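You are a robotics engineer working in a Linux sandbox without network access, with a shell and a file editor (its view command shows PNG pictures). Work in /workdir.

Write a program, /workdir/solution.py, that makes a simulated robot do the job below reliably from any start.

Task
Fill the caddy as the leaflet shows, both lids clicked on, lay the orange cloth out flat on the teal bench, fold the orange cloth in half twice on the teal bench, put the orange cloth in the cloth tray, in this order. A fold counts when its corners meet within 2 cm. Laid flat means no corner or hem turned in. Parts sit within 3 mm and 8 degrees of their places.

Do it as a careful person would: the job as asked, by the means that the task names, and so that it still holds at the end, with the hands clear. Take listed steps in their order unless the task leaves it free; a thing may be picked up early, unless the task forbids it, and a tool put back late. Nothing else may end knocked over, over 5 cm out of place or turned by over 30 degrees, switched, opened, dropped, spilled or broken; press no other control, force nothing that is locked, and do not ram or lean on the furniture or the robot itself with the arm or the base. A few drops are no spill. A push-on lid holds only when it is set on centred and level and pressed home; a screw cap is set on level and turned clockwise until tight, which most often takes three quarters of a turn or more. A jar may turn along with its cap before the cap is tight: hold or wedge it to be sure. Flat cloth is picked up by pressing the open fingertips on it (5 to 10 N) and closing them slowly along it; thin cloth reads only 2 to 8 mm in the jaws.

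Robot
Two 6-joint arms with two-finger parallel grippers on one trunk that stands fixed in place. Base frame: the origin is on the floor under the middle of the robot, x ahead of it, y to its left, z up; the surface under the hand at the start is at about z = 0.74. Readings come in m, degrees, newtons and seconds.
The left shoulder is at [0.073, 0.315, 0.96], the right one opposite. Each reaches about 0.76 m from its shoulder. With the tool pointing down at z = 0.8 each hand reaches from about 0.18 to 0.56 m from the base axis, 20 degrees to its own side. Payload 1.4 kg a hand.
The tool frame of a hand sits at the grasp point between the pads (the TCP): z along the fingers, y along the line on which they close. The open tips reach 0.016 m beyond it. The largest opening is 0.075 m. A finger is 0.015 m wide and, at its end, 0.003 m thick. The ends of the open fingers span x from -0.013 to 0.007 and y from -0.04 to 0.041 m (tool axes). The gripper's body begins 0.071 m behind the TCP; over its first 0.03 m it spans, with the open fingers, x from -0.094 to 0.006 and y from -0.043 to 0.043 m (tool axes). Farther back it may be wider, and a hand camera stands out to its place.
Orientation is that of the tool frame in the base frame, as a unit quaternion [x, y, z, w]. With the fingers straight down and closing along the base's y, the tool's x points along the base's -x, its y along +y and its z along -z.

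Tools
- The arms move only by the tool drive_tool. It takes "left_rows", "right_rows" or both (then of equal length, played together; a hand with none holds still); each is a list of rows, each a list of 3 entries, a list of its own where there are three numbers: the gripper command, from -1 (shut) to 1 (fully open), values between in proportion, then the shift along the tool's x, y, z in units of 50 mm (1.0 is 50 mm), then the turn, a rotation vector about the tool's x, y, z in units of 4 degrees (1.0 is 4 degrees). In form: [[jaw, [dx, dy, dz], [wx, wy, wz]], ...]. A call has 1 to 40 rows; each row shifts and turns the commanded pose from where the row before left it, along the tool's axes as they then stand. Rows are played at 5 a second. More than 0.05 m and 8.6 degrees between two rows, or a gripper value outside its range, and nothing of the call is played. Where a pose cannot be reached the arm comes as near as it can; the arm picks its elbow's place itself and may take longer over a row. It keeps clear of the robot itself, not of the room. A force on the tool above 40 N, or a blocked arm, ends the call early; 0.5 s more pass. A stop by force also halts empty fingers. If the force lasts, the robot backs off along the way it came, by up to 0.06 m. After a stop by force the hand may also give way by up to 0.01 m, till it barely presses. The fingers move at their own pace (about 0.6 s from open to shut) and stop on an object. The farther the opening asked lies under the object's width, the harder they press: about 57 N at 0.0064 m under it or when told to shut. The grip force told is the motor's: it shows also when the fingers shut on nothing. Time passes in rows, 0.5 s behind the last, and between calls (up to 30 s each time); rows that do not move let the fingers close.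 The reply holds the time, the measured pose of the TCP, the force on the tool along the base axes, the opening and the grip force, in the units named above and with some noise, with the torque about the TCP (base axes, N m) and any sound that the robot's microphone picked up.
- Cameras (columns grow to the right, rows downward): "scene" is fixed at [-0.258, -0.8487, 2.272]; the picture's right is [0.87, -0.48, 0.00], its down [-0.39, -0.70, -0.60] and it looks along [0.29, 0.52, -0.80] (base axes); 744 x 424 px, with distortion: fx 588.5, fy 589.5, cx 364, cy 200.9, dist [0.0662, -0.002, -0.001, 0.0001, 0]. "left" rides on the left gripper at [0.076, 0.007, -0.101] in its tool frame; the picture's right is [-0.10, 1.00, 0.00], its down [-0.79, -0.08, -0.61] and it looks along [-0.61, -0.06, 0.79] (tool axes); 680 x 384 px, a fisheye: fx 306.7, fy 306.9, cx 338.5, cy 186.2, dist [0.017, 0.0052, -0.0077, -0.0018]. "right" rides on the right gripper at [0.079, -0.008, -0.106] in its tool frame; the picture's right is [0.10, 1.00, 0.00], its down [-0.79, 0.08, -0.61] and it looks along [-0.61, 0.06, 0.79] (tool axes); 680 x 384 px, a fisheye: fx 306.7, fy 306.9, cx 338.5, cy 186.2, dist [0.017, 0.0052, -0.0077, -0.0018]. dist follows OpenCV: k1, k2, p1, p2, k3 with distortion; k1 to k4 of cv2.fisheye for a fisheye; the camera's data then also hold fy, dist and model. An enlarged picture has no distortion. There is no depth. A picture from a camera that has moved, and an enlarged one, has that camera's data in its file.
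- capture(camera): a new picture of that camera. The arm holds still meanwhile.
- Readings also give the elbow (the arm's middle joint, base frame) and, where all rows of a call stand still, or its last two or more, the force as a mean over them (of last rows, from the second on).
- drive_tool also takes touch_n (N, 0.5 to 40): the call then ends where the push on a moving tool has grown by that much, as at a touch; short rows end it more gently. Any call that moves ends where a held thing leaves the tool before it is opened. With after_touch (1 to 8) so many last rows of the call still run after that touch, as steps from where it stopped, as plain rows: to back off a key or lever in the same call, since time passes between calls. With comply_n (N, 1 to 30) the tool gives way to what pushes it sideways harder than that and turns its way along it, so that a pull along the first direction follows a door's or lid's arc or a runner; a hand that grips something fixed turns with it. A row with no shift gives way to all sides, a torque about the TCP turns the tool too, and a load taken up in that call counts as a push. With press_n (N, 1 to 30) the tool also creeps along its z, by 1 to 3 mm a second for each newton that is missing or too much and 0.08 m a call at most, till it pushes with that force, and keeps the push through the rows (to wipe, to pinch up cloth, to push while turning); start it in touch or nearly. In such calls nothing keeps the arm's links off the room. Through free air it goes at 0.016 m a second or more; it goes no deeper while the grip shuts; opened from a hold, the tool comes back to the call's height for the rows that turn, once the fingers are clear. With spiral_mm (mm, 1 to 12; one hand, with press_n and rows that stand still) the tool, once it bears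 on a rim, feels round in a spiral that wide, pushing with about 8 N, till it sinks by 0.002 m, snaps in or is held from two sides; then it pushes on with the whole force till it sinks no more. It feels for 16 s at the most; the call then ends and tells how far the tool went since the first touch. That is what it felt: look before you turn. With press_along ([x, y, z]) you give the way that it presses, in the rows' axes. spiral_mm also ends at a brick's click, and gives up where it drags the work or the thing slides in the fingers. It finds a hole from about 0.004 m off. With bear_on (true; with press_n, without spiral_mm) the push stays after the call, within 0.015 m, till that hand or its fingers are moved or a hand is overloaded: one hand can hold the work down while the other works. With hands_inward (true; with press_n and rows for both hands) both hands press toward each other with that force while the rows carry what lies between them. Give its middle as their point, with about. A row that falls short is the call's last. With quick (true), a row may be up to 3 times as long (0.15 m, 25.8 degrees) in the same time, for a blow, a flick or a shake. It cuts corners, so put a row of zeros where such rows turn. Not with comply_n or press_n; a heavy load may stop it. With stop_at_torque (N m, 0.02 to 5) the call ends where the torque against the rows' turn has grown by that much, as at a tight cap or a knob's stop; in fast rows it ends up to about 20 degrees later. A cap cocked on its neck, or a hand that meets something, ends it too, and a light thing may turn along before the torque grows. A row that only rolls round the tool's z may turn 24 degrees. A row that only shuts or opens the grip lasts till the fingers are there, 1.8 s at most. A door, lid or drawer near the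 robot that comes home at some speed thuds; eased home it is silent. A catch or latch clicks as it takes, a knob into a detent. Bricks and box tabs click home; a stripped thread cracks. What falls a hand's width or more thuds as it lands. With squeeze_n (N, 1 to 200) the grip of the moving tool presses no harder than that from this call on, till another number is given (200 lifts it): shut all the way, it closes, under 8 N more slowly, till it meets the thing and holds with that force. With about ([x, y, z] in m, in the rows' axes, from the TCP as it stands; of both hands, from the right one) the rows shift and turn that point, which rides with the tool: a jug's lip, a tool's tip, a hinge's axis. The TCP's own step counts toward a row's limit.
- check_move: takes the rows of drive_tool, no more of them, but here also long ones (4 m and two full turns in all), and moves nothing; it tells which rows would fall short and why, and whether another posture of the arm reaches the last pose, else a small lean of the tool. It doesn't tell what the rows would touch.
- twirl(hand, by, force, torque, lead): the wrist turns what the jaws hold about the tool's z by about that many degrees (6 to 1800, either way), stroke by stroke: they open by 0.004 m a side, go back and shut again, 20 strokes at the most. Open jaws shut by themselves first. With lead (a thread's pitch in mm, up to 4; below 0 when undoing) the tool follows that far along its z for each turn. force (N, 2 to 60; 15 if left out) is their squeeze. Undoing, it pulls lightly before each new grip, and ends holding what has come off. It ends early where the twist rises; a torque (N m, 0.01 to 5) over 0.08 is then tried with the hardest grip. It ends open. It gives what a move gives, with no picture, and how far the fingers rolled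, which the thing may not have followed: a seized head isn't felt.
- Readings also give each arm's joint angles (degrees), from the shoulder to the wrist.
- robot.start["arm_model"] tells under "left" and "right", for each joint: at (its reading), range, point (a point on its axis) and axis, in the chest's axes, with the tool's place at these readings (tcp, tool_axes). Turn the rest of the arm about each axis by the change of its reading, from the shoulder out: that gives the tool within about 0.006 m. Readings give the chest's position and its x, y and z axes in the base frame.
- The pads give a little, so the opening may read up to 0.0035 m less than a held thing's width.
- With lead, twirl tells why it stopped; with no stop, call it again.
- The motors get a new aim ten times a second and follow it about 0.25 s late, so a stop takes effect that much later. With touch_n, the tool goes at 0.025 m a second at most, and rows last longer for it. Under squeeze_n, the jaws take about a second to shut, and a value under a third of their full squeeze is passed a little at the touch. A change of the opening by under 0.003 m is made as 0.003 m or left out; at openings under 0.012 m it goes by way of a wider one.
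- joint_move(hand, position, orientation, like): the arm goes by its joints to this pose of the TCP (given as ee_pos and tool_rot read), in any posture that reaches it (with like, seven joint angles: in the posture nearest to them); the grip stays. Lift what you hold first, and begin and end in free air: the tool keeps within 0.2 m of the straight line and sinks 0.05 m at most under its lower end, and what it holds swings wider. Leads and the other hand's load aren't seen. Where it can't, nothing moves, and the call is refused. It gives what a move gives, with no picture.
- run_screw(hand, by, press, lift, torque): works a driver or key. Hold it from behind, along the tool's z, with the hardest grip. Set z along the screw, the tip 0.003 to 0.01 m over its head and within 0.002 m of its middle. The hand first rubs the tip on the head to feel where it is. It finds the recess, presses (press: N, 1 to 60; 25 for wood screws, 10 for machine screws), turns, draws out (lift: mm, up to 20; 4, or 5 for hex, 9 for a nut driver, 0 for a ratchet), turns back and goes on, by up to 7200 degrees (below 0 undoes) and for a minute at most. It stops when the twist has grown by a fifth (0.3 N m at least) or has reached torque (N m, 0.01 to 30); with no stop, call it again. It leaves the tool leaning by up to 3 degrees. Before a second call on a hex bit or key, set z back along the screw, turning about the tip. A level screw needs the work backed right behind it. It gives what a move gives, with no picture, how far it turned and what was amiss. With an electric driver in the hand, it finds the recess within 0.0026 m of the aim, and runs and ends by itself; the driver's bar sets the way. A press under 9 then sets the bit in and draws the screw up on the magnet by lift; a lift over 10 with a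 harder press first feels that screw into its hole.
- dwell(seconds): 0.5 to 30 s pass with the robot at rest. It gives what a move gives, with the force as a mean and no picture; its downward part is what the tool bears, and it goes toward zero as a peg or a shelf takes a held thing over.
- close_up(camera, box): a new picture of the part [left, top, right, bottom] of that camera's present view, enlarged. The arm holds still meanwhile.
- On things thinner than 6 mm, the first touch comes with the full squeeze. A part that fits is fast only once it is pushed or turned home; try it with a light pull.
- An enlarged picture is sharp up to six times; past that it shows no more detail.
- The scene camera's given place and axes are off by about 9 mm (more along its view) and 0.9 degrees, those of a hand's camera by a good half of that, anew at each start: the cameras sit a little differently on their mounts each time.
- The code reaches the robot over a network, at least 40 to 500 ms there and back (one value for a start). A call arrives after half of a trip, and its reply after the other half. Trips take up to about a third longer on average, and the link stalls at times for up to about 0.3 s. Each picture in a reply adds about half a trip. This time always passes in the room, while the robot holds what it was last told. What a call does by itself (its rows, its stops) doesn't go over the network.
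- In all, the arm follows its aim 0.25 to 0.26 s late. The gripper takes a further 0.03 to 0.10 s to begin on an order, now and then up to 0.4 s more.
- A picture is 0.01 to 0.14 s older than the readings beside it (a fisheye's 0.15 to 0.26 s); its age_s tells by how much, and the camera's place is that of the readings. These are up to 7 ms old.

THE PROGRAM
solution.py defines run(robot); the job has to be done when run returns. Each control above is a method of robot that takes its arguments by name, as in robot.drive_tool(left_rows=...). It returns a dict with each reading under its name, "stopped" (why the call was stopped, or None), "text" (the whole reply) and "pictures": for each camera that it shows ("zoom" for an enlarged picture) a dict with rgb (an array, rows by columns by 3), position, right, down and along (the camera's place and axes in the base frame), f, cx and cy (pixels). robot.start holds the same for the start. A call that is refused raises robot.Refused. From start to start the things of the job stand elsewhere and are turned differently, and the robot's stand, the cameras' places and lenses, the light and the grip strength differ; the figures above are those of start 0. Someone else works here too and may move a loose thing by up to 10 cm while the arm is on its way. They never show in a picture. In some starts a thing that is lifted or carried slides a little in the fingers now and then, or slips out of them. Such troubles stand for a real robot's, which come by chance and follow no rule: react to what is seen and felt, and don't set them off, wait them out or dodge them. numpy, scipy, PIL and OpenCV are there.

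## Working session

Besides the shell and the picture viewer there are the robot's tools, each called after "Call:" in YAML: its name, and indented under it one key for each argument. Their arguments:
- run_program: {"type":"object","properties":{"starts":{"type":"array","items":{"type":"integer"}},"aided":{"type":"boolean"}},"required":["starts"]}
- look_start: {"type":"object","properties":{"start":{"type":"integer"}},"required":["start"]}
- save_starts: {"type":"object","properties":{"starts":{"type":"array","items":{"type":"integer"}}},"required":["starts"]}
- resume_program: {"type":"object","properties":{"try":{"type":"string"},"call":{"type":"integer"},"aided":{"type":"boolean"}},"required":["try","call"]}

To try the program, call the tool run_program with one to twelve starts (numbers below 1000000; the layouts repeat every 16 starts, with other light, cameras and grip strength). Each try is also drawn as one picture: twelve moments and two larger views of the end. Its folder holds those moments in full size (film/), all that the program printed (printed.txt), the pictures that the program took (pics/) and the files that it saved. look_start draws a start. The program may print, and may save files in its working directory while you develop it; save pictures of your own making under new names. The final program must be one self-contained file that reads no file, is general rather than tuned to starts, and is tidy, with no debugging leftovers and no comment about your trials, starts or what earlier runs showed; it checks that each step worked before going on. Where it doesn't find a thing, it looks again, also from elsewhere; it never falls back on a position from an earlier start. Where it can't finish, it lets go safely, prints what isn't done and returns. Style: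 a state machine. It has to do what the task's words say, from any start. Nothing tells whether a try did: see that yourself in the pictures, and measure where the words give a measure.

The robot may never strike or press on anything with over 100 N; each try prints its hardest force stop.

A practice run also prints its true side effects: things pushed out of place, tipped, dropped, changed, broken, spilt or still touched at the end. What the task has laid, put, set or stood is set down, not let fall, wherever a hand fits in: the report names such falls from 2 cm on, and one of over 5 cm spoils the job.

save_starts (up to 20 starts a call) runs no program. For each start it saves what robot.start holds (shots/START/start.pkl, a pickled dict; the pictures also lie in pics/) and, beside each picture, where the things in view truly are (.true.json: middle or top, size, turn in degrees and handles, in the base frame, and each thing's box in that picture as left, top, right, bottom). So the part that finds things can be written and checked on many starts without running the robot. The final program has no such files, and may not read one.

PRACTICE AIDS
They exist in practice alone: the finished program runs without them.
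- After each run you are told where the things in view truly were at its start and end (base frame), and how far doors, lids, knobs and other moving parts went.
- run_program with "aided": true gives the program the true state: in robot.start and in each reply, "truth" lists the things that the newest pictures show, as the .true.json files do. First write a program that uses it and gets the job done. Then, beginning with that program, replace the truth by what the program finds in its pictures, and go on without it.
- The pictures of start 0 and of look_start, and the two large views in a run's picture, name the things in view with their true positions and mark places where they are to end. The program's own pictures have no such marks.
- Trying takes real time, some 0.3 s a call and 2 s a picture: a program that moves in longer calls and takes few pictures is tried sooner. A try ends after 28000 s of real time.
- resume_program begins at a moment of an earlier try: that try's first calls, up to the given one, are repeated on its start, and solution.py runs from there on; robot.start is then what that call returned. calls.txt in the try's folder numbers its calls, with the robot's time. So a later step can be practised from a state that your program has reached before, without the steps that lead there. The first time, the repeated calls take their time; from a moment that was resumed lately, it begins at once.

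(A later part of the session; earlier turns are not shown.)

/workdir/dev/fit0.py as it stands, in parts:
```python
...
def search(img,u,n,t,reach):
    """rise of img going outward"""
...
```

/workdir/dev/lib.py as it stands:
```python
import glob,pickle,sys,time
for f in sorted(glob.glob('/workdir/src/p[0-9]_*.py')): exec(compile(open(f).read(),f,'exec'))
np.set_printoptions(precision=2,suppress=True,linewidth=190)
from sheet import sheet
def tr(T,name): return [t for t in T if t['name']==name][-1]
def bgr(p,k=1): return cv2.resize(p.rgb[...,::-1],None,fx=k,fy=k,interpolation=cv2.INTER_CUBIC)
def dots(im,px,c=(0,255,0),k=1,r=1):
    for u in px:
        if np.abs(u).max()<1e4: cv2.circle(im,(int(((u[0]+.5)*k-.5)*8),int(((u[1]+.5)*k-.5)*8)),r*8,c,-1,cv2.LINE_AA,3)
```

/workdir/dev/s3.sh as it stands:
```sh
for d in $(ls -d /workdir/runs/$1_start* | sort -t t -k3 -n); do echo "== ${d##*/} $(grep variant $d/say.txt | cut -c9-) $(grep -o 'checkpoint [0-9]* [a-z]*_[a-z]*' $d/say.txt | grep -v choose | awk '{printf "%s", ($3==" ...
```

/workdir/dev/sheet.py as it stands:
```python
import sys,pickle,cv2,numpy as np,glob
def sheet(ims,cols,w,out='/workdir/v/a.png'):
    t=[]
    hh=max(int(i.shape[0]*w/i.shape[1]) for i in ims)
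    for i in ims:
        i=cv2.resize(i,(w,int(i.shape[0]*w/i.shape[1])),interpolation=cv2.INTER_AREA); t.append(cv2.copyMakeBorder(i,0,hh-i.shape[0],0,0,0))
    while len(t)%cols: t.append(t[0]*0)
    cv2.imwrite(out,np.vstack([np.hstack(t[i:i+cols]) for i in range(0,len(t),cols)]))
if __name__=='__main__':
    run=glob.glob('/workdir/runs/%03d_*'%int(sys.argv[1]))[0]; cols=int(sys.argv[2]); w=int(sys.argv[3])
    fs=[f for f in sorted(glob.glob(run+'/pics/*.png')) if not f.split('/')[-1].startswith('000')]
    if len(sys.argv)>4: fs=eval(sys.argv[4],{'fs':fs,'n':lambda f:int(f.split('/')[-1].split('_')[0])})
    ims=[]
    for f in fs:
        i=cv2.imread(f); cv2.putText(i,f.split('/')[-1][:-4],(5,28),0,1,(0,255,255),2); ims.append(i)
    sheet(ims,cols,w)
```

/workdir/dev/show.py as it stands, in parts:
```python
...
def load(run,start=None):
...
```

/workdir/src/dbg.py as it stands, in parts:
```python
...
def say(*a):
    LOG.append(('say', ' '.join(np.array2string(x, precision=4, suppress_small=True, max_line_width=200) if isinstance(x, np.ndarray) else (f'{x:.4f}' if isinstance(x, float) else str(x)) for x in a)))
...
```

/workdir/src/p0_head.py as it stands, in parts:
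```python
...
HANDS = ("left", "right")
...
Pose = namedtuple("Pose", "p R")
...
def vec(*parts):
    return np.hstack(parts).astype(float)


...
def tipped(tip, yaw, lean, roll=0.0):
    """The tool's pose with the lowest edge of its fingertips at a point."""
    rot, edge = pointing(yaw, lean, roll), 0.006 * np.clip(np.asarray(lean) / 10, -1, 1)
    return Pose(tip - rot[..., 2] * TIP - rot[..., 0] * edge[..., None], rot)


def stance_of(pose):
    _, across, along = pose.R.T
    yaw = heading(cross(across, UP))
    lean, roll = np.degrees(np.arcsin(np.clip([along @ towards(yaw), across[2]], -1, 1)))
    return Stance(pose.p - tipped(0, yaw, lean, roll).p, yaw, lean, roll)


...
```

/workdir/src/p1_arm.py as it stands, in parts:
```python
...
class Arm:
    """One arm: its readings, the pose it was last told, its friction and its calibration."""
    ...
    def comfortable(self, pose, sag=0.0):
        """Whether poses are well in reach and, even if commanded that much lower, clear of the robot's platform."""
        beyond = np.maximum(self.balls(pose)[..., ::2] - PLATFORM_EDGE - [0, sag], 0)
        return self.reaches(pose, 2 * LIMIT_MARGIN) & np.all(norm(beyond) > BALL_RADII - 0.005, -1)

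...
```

View /workdir/v/a.png

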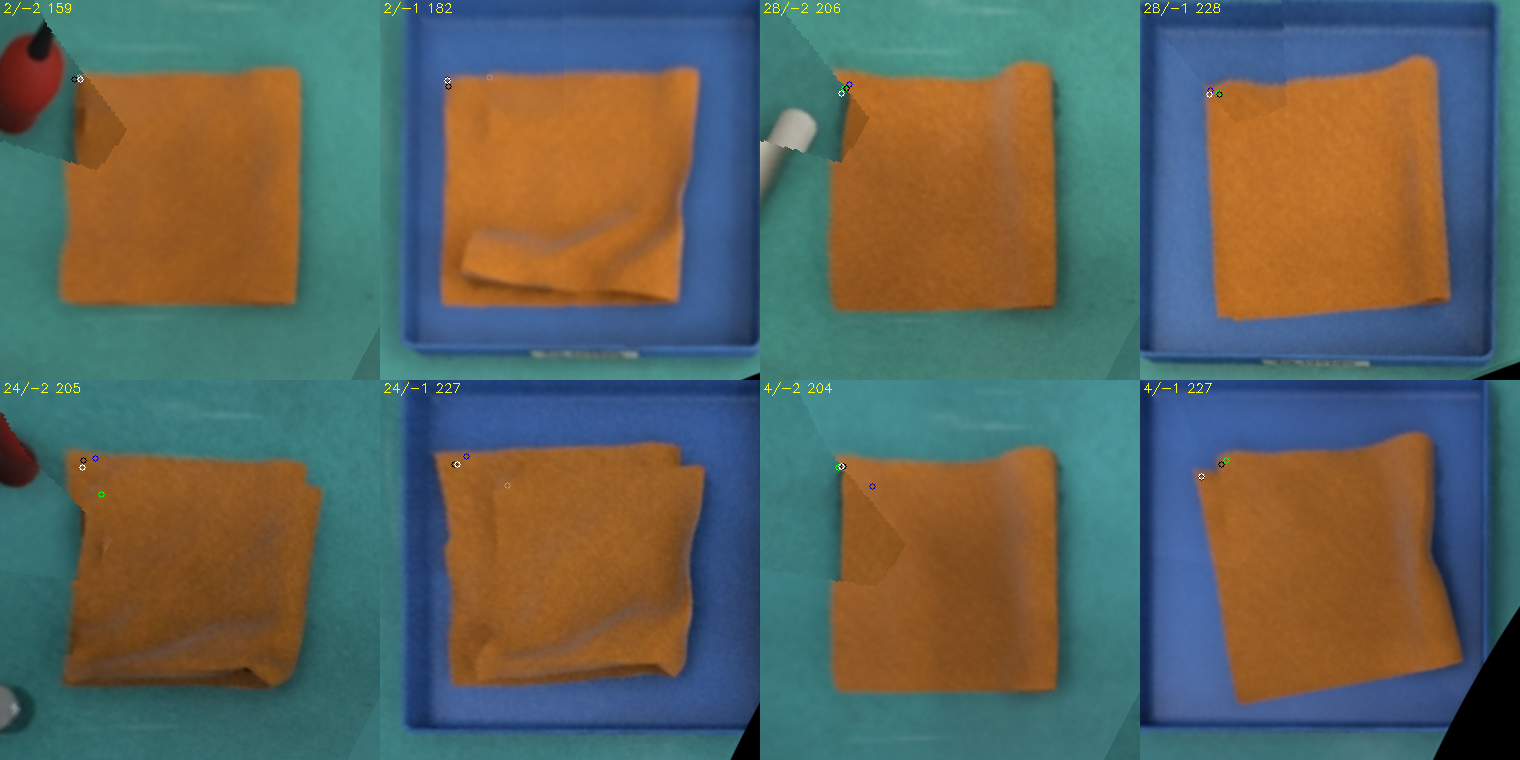

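```bash
cd /workdir/src; cat z1.py z2.py z3.py; cd ../runs; for r in 076 077 078 079 080 081 082 083 084 085 086 087 088 089 090 091 092 093 094 095 096; do echo "$r: $(ls -d ${r}_* | wc -l) $(ls -d ${r}_* | head -1) $(cat ${r}_*/say.txt | grep -iE "scoop|variant" | head -3 | cut -c1-100 | tr '\n' ';')"; done; grep -n "def hand_points" -A16 ../src/p*.py; grep -n "def finger_points" -A10 ../src/p*.py
```

```text
CAP=230
def experiment(job):
    c=job.cloth; m=job.hands; shape=job.shape; c.left.strictness=c.right.strictness=4
    ends = shape.middles[[3, 1]]; ends += unit(ends[::-1] - ends) * 0.012
    st0=c.approach({arm: (end, heading(ends[1] - ends[0])) for arm, end in zip(c.both, ends)}, 0.05)
    for opening,bias,force in [(.05,-.6,6),(.04,-.6,6),(.05,-1.2,6),(.05,0,6),(.04,-.6,9),(.05,-.6,3.5)]:
        st={a:s._replace(roll=bias) for a,s in st0.items()}
        m.grip(c.both,opening); c.touch_down(st,force)
        def snap():
            ps=[m.look(a) for a in c.both]; return m.calls,[(tuple(a.stance),a.width,a.force) for a in c.both],(corners(m) if 'FAKE' not in globals() else 0)
        a=snap()
        m.grip(c.both,0.0,int(opening/.005)+1); m.grip(c.both,0.0,2)
        b=snap(); log('exp',opening,bias,force,a,b)
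        m.grip(c.both,opening,6); c.rise(c.both,.02)
    return None
Job.fold_once=experiment

_sw=Hands.sweep
def _sweep(self,ways,*a,**k):
    way=ways.get(self.right,[])
    if STATE[0]=='fold_again' and len(way)==len(FAN) or STATE[0]=='fold_once' and len(way)==4:
        for i in range(len(way)):
            _sw(self,{arm:w[i:i+1] for arm,w in ways.items()},*a,**k); r=self.reply
            if STATE[0]=='fold_again':
                P=JOB[0].crease[0]; self.picture('left'); say('  flip',self.calls,mm(self.right.stance.tip-P),mm(corners(self)-P))
            else: self.picture('right'); say('  lay',self.calls,mm(self.right.stance.tip),mm(corners(self)))
            self.reply=r
    else: _sw(self,ways,*a,**k)
Hands.sweep=_sweep
_park=Hands.park
def _pk2(self,*arms):
    if STATE[0]=='fold_again':
        P=JOB[0].crease[0]; self.travel({self.left:Pose(P+vec(.03,.24,.13),pointing(-70,35))},0.88,jaws=OPEN)
    else: _park(self,*arms)
Hands.park=_pk2

VAR=dict(
 cur=dict(s=((-65,.075),(-40,.065),(-20,.05),(0,.04),(20,.035),(40,.03),(62,.024))),
 high=dict(s=((-60,.09),(-30,.10),(0,.10),(25,.09),(50,.06),(66,.03))),
 low=dict(s=((-60,.04),(-30,.03),(0,.025),(30,.025),(62,.024))),
 mid=dict(s=((-60,.075),(-30,.075),(0,.075),(25,.07),(50,.05),(66,.03))),
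 rise=dict(s=((-60,.05),(-30,.04),(-10,.045),(10,.08),(30,.095),(50,.06),(66,.03))),
 fast=dict(s=((-65,.075),(-40,.065),(-20,.05),(0,.04),(20,.035),(40,.03),(62,.024)),step=.035),
)
PLAN=['cur','high','low','mid','rise','fast']*2
def cycles(self):
    m=self.hands; P,radius=self.crease; R=m.right; R.strictness=3
    m.travel({m.left:Pose(P+vec(.0,.27,.16),pointing(-62,35))},0.88,jaws=OPEN)
    m.picture('left'); c=corners(m); o=np.argsort(c[:,1]); mv=o[:2][np.argsort(-c[o[:2],2])]; fx=o[2:]
    def show(tag):
        m.picture('left'); c=corners(m)-P; a,b=c[mv]
        say('  %-9s'%tag,m.calls,'gap',mm(norm((a-b)[:2])),'r',mm(norm(c[mv,:2])),'b %.0f %.0f'%(heading(a),heading(b)),'z',mm(c[mv,2]),'fixed',mm(c[fx,:2]),'w%.1f lean%.0f'%(R.width*1e3,R.stance.lean))
    show('start')
    for name in PLAN:
        v=VAR[name]
        for sg in (1,-1):
            stops=[(sg*s[0],s[1],s[2] if len(s)>2 else 0) for s in v['s']]+[(sg*80,.024,0)]
            ro=lambda b:-sg*np.clip(sg*b,0,40)*v.get('roll',35)/40
            m.sweep({R:[Stance(P+towards(b)*np.sqrt((radius-.005+dr)**2-h*h)+UP*h,b,0,ro(b)) for b,h,dr in stops]},v.get('step',.012))
            show(name+'><'[sg<0])
Job.fold_again=cycles
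CAP=900
076: 1 076_start0 
077: 1 077_start0 
078: 1 078_start0 
079: 1 079_start0 
080: 1 080_start0 
081: 1 081_start0 
082: 1 082_start0 
083: 1 083_start0 
084: 1 084_start0 
085: 1 085_start0 
086: 1 086_start0 
087: 1 087_start0 
088: 1 088_start0 
089: 1 089_start0 
090: 1 090_start0 
091: 1 091_start0 
092: 1 092_start0 
093: 1 093_start0 
094: 1 094_start0 
095: 1 095_start0 
096: 1 096_start0 
../src/p2_picture.py:159:def hand_points(opening):
../src/p2_picture.py-160-    """Points on the fingers, and points on the gripper's body and camera, in tool axes."""
../src/p2_picture.py-161-    fingers = np.vstack([np.vstack([points, (points[:-9] + points[9:]) / 2]) for points in finger_points(opening)])
../src/p2_picture.py-162-    body = block([-0.094, -0.055, -0.13], [0.006, 0.055, -0.071], 5)
../src/p2_picture.py-163-    shell = (np.abs(body - body.mean(0)) > np.ptp(body, axis=0) * 0.49).any(1)
../src/p2_picture.py-164-    return fingers, np.vstack([body[shell], block([0.05, -0.025, -0.135], [0.098, 0.025, -0.097], 3)])
../src/p2_picture.py-165-
../src/p2_picture.py-166-
../src/p2_picture.py-167-def robust_step(misses, slopes, offset, information, scale, noise):
../src/p2_picture.py-168-    """The change of parameters that best cancels the misses, given a prior; and the information after it."""
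../src/p2_picture.py-169-    step = np.zeros(len(offset))
../src/p2_picture.py-170-    for widen in (4, 2, 1, 1, 1):
../src/p2_picture.py-171-        weights = 1 / (1 + ((misses + slopes @ step) / (scale * widen)) ** 2) ** 2 / noise ** 2
../src/p2_picture.py-172-        total = slopes.T @ (weights[:, None] * slopes) + information
../src/p2_picture.py-173-        step = -np.linalg.solve(total, slopes.T @ (weights * misses) + information @ offset)
../src/p2_picture.py-174-    return step, total
../src/p2_picture.py-175-
../src/p2_picture.py:150:def finger_points(opening, margin=0.0):
../src/p2_picture.py-151-    """Points on each of the two fingers, in tool axes: slices of nine from the tip to the root."""
../src/p2_picture.py-152-    slices = ((TIP + margin, -0.007, 0.003), (-0.012, -0.026, 0.008), (-0.03, -0.039, 0.015), (-0.05, -0.06, 0.024),
../src/p2_picture.py-153-              (-0.071, -0.094, 0.026))
../src/p2_picture.py-154-    points = np.vstack([np.unique(block([back - margin, -margin, z], [0.006 + margin, thick + margin, z], 3), axis=0)
../src/p2_picture.py-155-                        for z, back, thick in slices]) + [0, opening / 2, 0]
../src/p2_picture.py-156-    return points, points * [1, -1, 1]
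../src/p2_picture.py-157-
../src/p2_picture.py-158-
../src/p2_picture.py-159-def hand_points(opening):
../src/p2_picture.py-160-    """Points on the fingers, and points on the gripper's body and camera, in tool axes."""
```

```bash
cd /workdir/runs; for s in 2 4 8 12 15 18 24 28 31; do echo == $s; grep -hE "^see cloth|checkpoint" 102_start$s/say.txt | grep -B6 "fold_once" | sed -E 's/, /,/g; s/checkpoint [0-9]* //; s/ t=.*//' | cut -c1-130 | tail -7 | grep -v fold_once | paste - - | cut -c1-150; done; cd ../dev; python3 - <<'E'
from show import *
ims=[]
for s in (4,12,2,8):
    LOG,calls,P=load(102,s)
    n=[int(e[1].split()[2]) for e in LOG if e[0]=='say' and 'peek hung' in e[1]][0]
    ims.append(np.array(list(calls[n][4]['pictures'].values())[0]['rgb'])[...,::-1])
cv2.imwrite('/workdir/v/a.png',np.vstack([np.hstack(ims[:2]),np.hstack(ims[2:])]))
E
```

```text
== 2
spread_cloth	see cloth 86 A0.87 U0.158 at [407,-50] len [295,269,312,263] blunt [-20,-4,9,5] open 0.86 top 31
drag_cloth	see cloth 102 A1.02 U0.056 at [477,-59] len [316,307,298,311] blunt [10,2,2,3] open 0.98 top 8
drag_cloth	see cloth 117 A1.02 U0.028 at [438,-51] len [309,307,307,309] blunt [1,-1,2,4] open 1.00 top 5
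== 4
spread_cloth	see cloth 121 A0.89 U0.125 at [477,-41] len [295,295,263,296] blunt [5,3,0,-3] open 0.88 top 22
spread_cloth	see cloth 141 A0.87 U0.141 at [476,-41] len [279,285,276,295] blunt [0,-11,0,3] open 0.87 top 19
drag_cloth	see cloth 156 A1.00 U0.027 at [437,-16] len [303,310,305,305] blunt [2,0,8,-1] open 0.98 top 17
== 8
spread_cloth	see cloth 143 A0.87 U0.203 at [383,-58] len [277,297,318,254] blunt [-10,11,16,11] open 0.85 top 32
drag_cloth	see cloth 159 A0.96 U0.093 at [476,-45] len [308,288,295,308] blunt [2,22,-10,5] open 0.95 top 16
drag_cloth	see cloth 175 A1.03 U0.041 at [431,-56] len [310,309,306,308] blunt [-3,5,2,3] open 1.00 top 9
== 12
choose_part	see cloth 38 A0.32 U0.703 at [397,-108] len [212,233,69,228] blunt [27,7,0,2] open 0.33 top 67
spread_cloth	see cloth 68 A0.89 U0.189 at [428,-100] len [258,273,318,312] blunt [2,0,7,12] open 0.87 top 25
drag_cloth	see cloth 84 A1.02 U0.037 at [449,-110] len [305,311,311,305] blunt [2,0,2,5] open 0.99 top 18
== 15
spread_cloth	see cloth 87 A0.82 U0.197 at [370,29] len [302,265,292,245] blunt [14,-19,5,7] open 0.81 top 37
drag_cloth	see cloth 103 A1.01 U0.030 at [480,11] len [312,311,302,303] blunt [0,8,2,-1] open 0.97 top 19
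drag_cloth	see cloth 119 A1.03 U0.037 at [432,11] len [315,306,303,312] blunt [-1,2,-1,4] open 0.99 top 14
== 18
spread_cloth	see cloth 84 A0.84 U0.192 at [407,-55] len [292,251,311,256] blunt [-20,-25,10,7] open 0.82 top 39
drag_cloth	see cloth 100 A1.02 U0.041 at [481,-58] len [312,307,300,313] blunt [3,0,0,5] open 1.00 top 6
drag_cloth	see cloth 116 A1.02 U0.025 at [435,-40] len [309,308,306,308] blunt [1,0,-1,4] open 1.00 top 5
== 24
drag_cloth	see cloth 128 A1.00 U0.084 at [436,-61] len [311,306,300,312] blunt [-2,12,11,13] open 0.99 top 13
drag_cloth	see cloth 145 A1.02 U0.035 at [479,-46] len [306,304,307,313] blunt [-1,5,-2,8] open 1.00 top 21
drag_cloth	see cloth 161 A1.02 U0.053 at [434,-56] len [310,306,305,312] blunt [-2,4,-2,9] open 1.00 top 20
== 28
spread_cloth	see cloth 127 A0.87 U0.181 at [410,-114] len [248,289,295,303] blunt [-8,-5,12,5] open 0.83 top 31
spread_cloth	see cloth 149 A0.96 U0.123 at [480,-95] len [316,295,277,311] blunt [14,8,-4,3] open 0.92 top 23
drag_cloth	see cloth 165 A1.02 U0.024 at [432,-97] len [312,310,305,304] blunt [1,7,4,0] open 0.99 top 8
== 31
spread_cloth	see cloth 83 A0.74 U0.308 at [365,3] len [236,289,220,319] blunt [27,-10,10,-12] open 0.70 top 34
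spread_cloth	see cloth 111 A0.95 U0.127 at [479,9] len [321,281,292,307] blunt [-3,15,4,12] open 0.92 top 26
drag_cloth	see cloth 127 A1.01 U0.049 at [434,29] len [312,310,300,302] blunt [-2,6,-5,4] open 0.98 top 14
```

View /workdir/v/a.png

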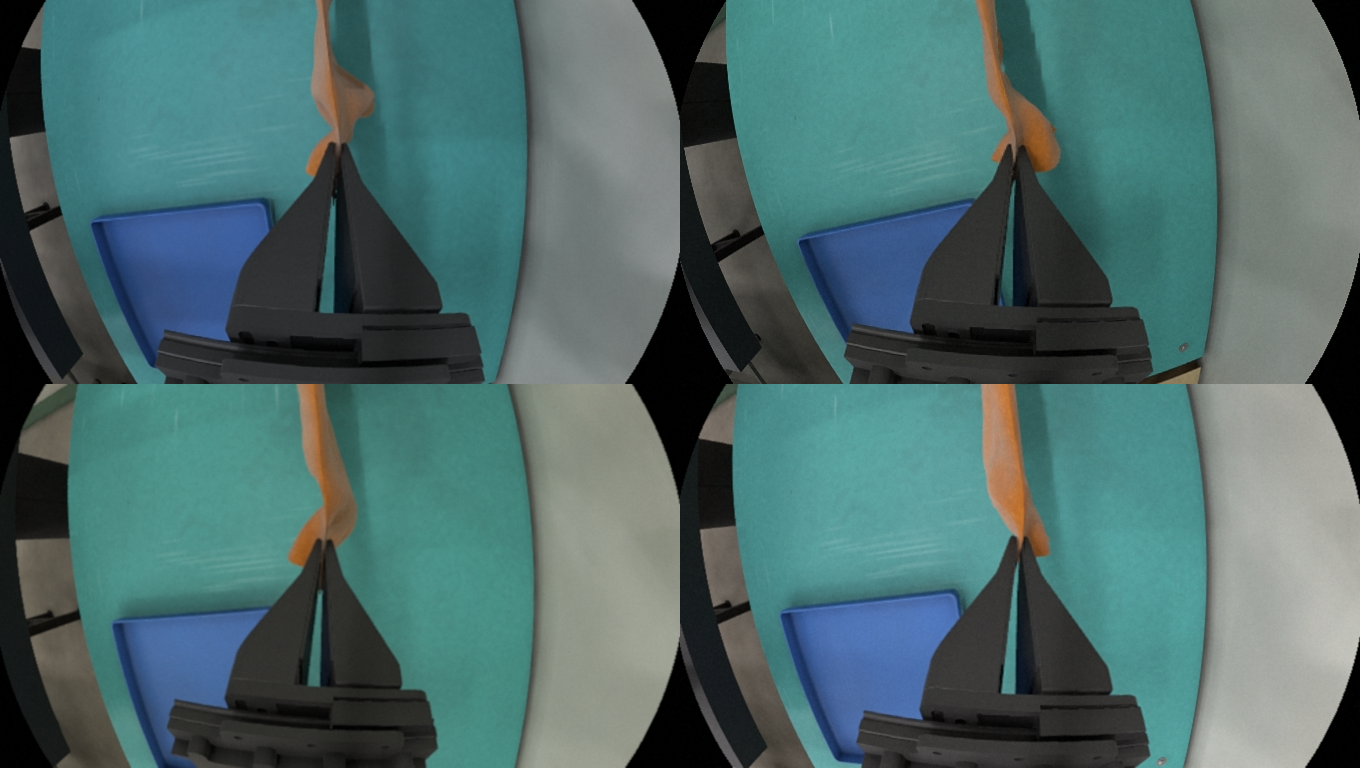

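```bash
cd /workdir/runs; python3 - <<'E'
import glob,re,numpy as np
rows=[]
for d in sorted(glob.glob('09[789]_*')+glob.glob('102_*')):
    ev=[]
    for l in open(d+'/say.txt'):
        if l.startswith('see cloth'):
            A,U=map(float,re.search(r'A([\d.]+) U([\d.]+)',l).groups()); ln=eval(re.search(r'len (\[[^]]*\])',l).group(1)); op=float(re.search(r'open ([\d.]+)',l).group(1)); x=eval(re.search(r'at (\[[^]]*\])',l).group(1))[0]
            ev.append(('see',A,U,ln,op,x))
        elif l.startswith('checkpoint') and len(l.split())>3: ev.append((l.split()[2],))
        elif l.startswith('TROUBLE'): ev.append(('T',))
    for i,e in enumerate(ev):
        if e[0]=='spread_cloth' and i+3<len(ev) and ev[i+1][0]=='see' and ev[i+2][0]=='drag_cloth':
            s=ev[i+1]; j=i+2; res=[]
            while j+1<len(ev) and ev[j][0]=='drag_cloth' and ev[j+1][0]=='see': res.append(ev[j+1]); j+=2
            ln=np.array(s[3]); rows.append((ln[::2].mean()-min(ln[1::2].mean(),305),ln[::2].mean(),s[1],len(res),ev[j][0][:1] if j<len(ev) else '-',max(r[1] for r in res) if res else 0,d))
for lo,hi in ((-200,-30),(-30,-14),(-14,0),(0,15),(15,200)):
    r=[x for x in rows if lo<=x[0]<hi]; print('narrow',lo,hi,len(r),'fold',sum(x[4]=='f' for x in r),'A>=1.0',sum(x[5]>=1.0 for x in r))
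for lo,hi in ((0,250),(250,265),(265,280),(280,295),(295,400)):
    r=[x for x in rows if lo<=x[1]<hi]; print('width',lo,hi,len(r),'fold',sum(x[4]=='f' for x in r),'A>=1.0',sum(x[5]>=1.0 for x in r))
for lo,hi in ((0,.72),(.72,.78),(.78,.84),(.84,.9),(.9,2)):
    r=[x for x in rows if lo<=x[2]<hi]; print('area',lo,hi,len(r),'fold',sum(x[4]=='f' for x in r),'A>=1.0',sum(x[5]>=1.0 for x in r))
E
```

```text
narrow -200 -30 16 fold 1 A>=1.0 0
narrow -30 -14 8 fold 3 A>=1.0 3
narrow -14 0 18 fold 14 A>=1.0 14
narrow 0 15 16 fold 6 A>=1.0 10
narrow 15 200 16 fold 9 A>=1.0 11
width 0 250 3 fold 0 A>=1.0 0
width 250 265 6 fold 1 A>=1.0 1
width 265 280 20 fold 4 A>=1.0 3
width 280 295 17 fold 12 A>=1.0 13
width 295 400 28 fold 16 A>=1.0 21
area 0 0.72 4 fold 1 A>=1.0 1
area 0.72 0.78 3 fold 0 A>=1.0 0
area 0.78 0.84 17 fold 6 A>=1.0 7
area 0.84 0.9 24 fold 9 A>=1.0 9
area 0.9 2 26 fold 17 A>=1.0 21
```

```bash
cd /workdir/dev; python3 - <<'E'
from show import *
for s in (4,12,2,8,28,15):
    LOG,calls,P=load(102,s)
    n=[int(e[1].split()[2]) for e in LOG if e[0]=='say' and 'peek hung' in e[1]][0]
    for k in (n-3,n-1,n+1):
        r=calls[k][4]
        if 'left_ee_pos' not in r: continue
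        print(s,k,*['%s %s %.0f/%.0f/%.0f'%(h[0],(st.tip*1e3).round(),*st[1:]) for h in HANDS for st in [stance_of(Pose(np.array(r[h+'_ee_pos']),Rotation.from_quat(r[h+'_tool_rot']).as_matrix()))]])
E
cat dry.sh; cat lib.py | head -20
```

```text
4 166 l [437. 119. 741.] -90/1/0 r [ 434. -155.  742.] -90/-2/-2
4 168 l [572.  91. 910.] -84/49/-1 r [ 577. -184.  914.] -102/-26/-2
4 170 l [360.  91. 758.] -90/1/-1 r [ 360. -188.  765.] -91/-2/-2
12 95 l [448.  27. 745.] -86/0/2 r [ 465. -246.  744.] -87/11/2
12 97 l [596.  36. 918.] -83/60/1 r [ 602. -235.  928.] -107/-26/3
12 99 l [411.  40. 782.] -90/1/1 r [ 419. -239.  784.] -91/-1/2
2 126 l [445.  83. 742.] -91/1/1 r [ 447. -188.  743.] -90/-1/2
2 128 l [597.  85. 914.] -79/49/1 r [ 595. -182.  921.] -101/-34/1
2 130 l [387.  86. 759.] -91/1/0 r [ 388. -186.  765.] -91/-2/1
8 184 l [433.  84. 742.] -93/-1/-0 r [ 413. -199.  740.] -93/11/-3
8 186 l [569.  99. 911.] -84/47/-1 r [ 570. -185.  913.] -102/-28/-4
8 188 l [341.  95. 758.] -90/-1/-0 r [ 331. -192.  756.] -90/-0/-4
28 174 l [438.  39. 744.] -89/0/2 r [ 446. -236.  743.] -89/-1/3
28 176 l [597.  40. 919.] -83/60/1 r [ 601. -234.  919.] -107/-26/2
28 178 l [414.  40. 780.] -89/1/2 r [ 419. -239.  781.] -90/-1/3
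15 128 l [447. 142. 742.] -91/2/4 r [ 436. -129.  742.] -89/-0/1
15 130 l [586. 145. 919.] -84/44/5 r [ 584. -133.  923.] -94/-31/3
15 132 l [379. 134. 766.] -89/3/4 r [ 368. -135.  764.] -88/-1/1
for k in "$@"; do b=$((k%16)); n=$(ls ../runs/018_start$b/ck* | grep -o 'ck[0-9]*' | tr -d ck); echo "== $k"; K=$k python3 fake.py 018_start$b $n v | grep -E "${G:-EXC|calls|UNRE|pinch}" | cut -c1-${W:-60} | awk '{printf "%s | ", $0} END {print ""}'; done
import glob,pickle,sys,time
for f in sorted(glob.glob('/workdir/src/p[0-9]_*.py')): exec(compile(open(f).read(),f,'exec'))
np.set_printoptions(precision=2,suppress=True,linewidth=190)
from sheet import sheet
def tr(T,name): return [t for t in T if t['name']==name][-1]
def bgr(p,k=1): return cv2.resize(p.rgb[...,::-1],None,fx=k,fy=k,interpolation=cv2.INTER_CUBIC)
def dots(im,px,c=(0,255,0),k=1,r=1):
    for u in px:
        if np.abs(u).max()<1e4: cv2.circle(im,(int(((u[0]+.5)*k-.5)*8),int(((u[1]+.5)*k-.5)*8)),r*8,c,-1,cv2.LINE_AA,3)
```

```bash
cd /workdir/dev; python3 - <<'E'
from lib import *
st=pickle.load(open('/workdir/shots/0/start.pkl','rb'))
L,R=Arm('left',st),Arm('right',st)
for (x,z) in ((.594,.915),(.564,.88),(.504,.855),(.46,.81),(.39,.765),(.51,.87),(.45,.79),(.335,.752),(.30,.752)):
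    out=[]
    for arm,ys in ((L,(.04,.14,.245)),(R,(-.24,-.14,-.035))):
        for y in ys:
            ok=[r for r in range(0,70,5) if arm.comfortable(tipped(vec(x,y,z),-90,0,r))]
            out.append('%s y%.2f %s'%(arm.name[0],y,(ok[0],ok[-1]) if ok else None))
    print(x,z,*out,sep=' | ')
E
```

```text
0.594 | 0.915 | l y0.04 (35, 65) | l y0.14 (25, 65) | l y0.24 (15, 65) | r y-0.24 (15, 65) | r y-0.14 (15, 65) | r y-0.04 (45, 65)
0.564 | 0.88 | l y0.04 (25, 65) | l y0.14 (15, 65) | l y0.24 (5, 65) | r y-0.24 (5, 65) | r y-0.14 (5, 65) | r y-0.04 (50, 65)
0.504 | 0.855 | l y0.04 (10, 65) | l y0.14 (0, 65) | l y0.24 (0, 65) | r y-0.24 (0, 65) | r y-0.14 (0, 65) | r y-0.04 (60, 65)
0.46 | 0.81 | l y0.04 (0, 65) | l y0.14 (0, 65) | l y0.24 (0, 65) | r y-0.24 (0, 65) | r y-0.14 (0, 65) | r y-0.04 (65, 65)
0.39 | 0.765 | l y0.04 (0, 55) | l y0.14 (0, 55) | l y0.24 (0, 50) | r y-0.24 (0, 45) | r y-0.14 (0, 50) | r y-0.04 None
0.51 | 0.87 | l y0.04 (15, 65) | l y0.14 (0, 65) | l y0.24 (0, 65) | r y-0.24 (0, 65) | r y-0.14 (0, 65) | r y-0.04 (60, 65)
0.45 | 0.79 | l y0.04 (0, 65) | l y0.14 (0, 65) | l y0.24 (0, 65) | r y-0.24 (0, 60) | r y-0.14 (0, 65) | r y-0.04 None
0.335 | 0.752 | l y0.04 (0, 35) | l y0.14 (0, 35) | l y0.24 (0, 35) | r y-0.24 (0, 30) | r y-0.14 None | r y-0.04 None
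0.3 | 0.752 | l y0.04 (0, 25) | l y0.14 (0, 25) | l y0.24 (0, 25) | r y-0.24 (0, 25) | r y-0.14 None | r y-0.04 None
```

```bash
cd /workdir/runs; for s in 2 4 8 12 15 18 24 28 31; do grep -A2 "fold_once" 102_start$s/say.txt | grep -E " pinch " ; done; grep -A4 fold_once 102_start24/say.txt; cd ../dev; python3 - <<'E'
from show import *
LOG,calls,P=load(102,24)
for k in range(162,172):
    r=calls[k][4]; print(k,calls[k][2],r.get('stopped'),r.get('left_width'),r.get('right_width'),r.get('right_ee_pos'),r.get('right_force'))
n=171
a=np.array(list(calls[n][4]['pictures'].values())[0]['rgb'])[...,::-1]
b=np.array(list(calls[173][4]['pictures'].values())[0]['rgb'])[...,::-1]
c=np.array(list(calls[159][4]['pictures'].values())[0]['rgb'])[...,::-1] if calls[159][4].get('pictures') else b*0
d=np.array(list(calls[161][4]['pictures'].values())[0]['rgb'])[...,::-1]
cv2.imwrite('/workdir/v/a.png',np.vstack([np.hstack([a,b]),np.hstack([c,d])]))
E
```

```text
  pinch 126 l -90/1/-0 w1.8 [439, 89, 740] r -90/0/-0 w1.8 [438, -193, 739]
  pinch 166 l -90/0/0 w1.8 [440, 123, 741] r -90/0/0 w1.8 [437, -155, 738]
  pinch 184 l -93/-0/0 w2.4 [439, 83, 741] r -93/11/-0 w2.1 [424, -198, 738]
  pinch 95 l -87/-0/-0 w1.7 [441, 32, 740] r -87/12/-1 w1.7 [452, -253, 740]
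  pinch 128 l -92/-0/0 w7.0 [436, 155, 739] r -92/0/0 w1.8 [428, -132, 737]
  pinch 125 l -89/-0/-0 w1.8 [434, 101, 740] r -89/0/-0 w1.8 [437, -180, 738]
  pinch 170 l -93/0/-0 w2.2 [441, 83, 741] r -93/-0/-0 w7.7 [427, -199, 737]
  pinch 174 l -90/-0/0 w2.1 [432, 44, 740] r -89/-0/-0 w1.9 [433, -240, 738]
  pinch 136 l -93/0/-0 w1.8 [442, 168, 740] r -87/0/-0 w2.3 [427, -111, 738]
checkpoint 161 fold_once t=0
  pinch 170 l -93/0/-0 w2.2 [441, 83, 741] r -93/-0/-0 w7.7 [427, -199, 737]
  peek pinched 171 [427, -199, 737] [[-126, 307, 1], [-112, -9, 1], [131, -23, 6], [141, 282, 21]]
  peek hung 173 [573, -189, 908] [[-1, 297, 52], [-12, -2, 60], [3, 10, 26], [45, 254, 69]]
  drop 175 l -90/1/0 w2.2 [339, 95, 751]
162 drive_tool None 0.0 0.0 [0.4172, -0.1952, 0.8614] [-0.5, 0.8, 0.5]
163 drive_tool None 0.0494 0.0498 [0.4161, -0.1953, 0.8223] [0.5, 0.6, 2.4]
164 drive_tool None 0.0494 0.0498 [0.4136, -0.1961, 0.7686] [-1.5, 0.3, 2.4]
165 drive_tool None 0.0494 0.0498 [0.4201, -0.1953, 0.7703] [-0.5, 1.2, -1.4]
166 drive_tool None 0.0494 0.0498 [0.4172, -0.1977, 0.7702] [1.0, 1.1, -1.1]
167 drive_tool None 0.0494 0.0498 [0.4163, -0.1977, 0.7596] [-0.1, 0.7, 1.5]
168 drive_tool None 0.0494 0.0498 [0.4142, -0.1987, 0.7556] [-0.8, 0.8, 7.0]
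169 drive_tool None 0.0022 0.0077 [0.417, -0.1987, 0.7549] [-1.1, -0.6, 9.3]
170 drive_tool None 0.0022 0.0077 [0.417, -0.1987, 0.7549] [-1.2, -0.3, 9.1]
171 capture None None None None None
```

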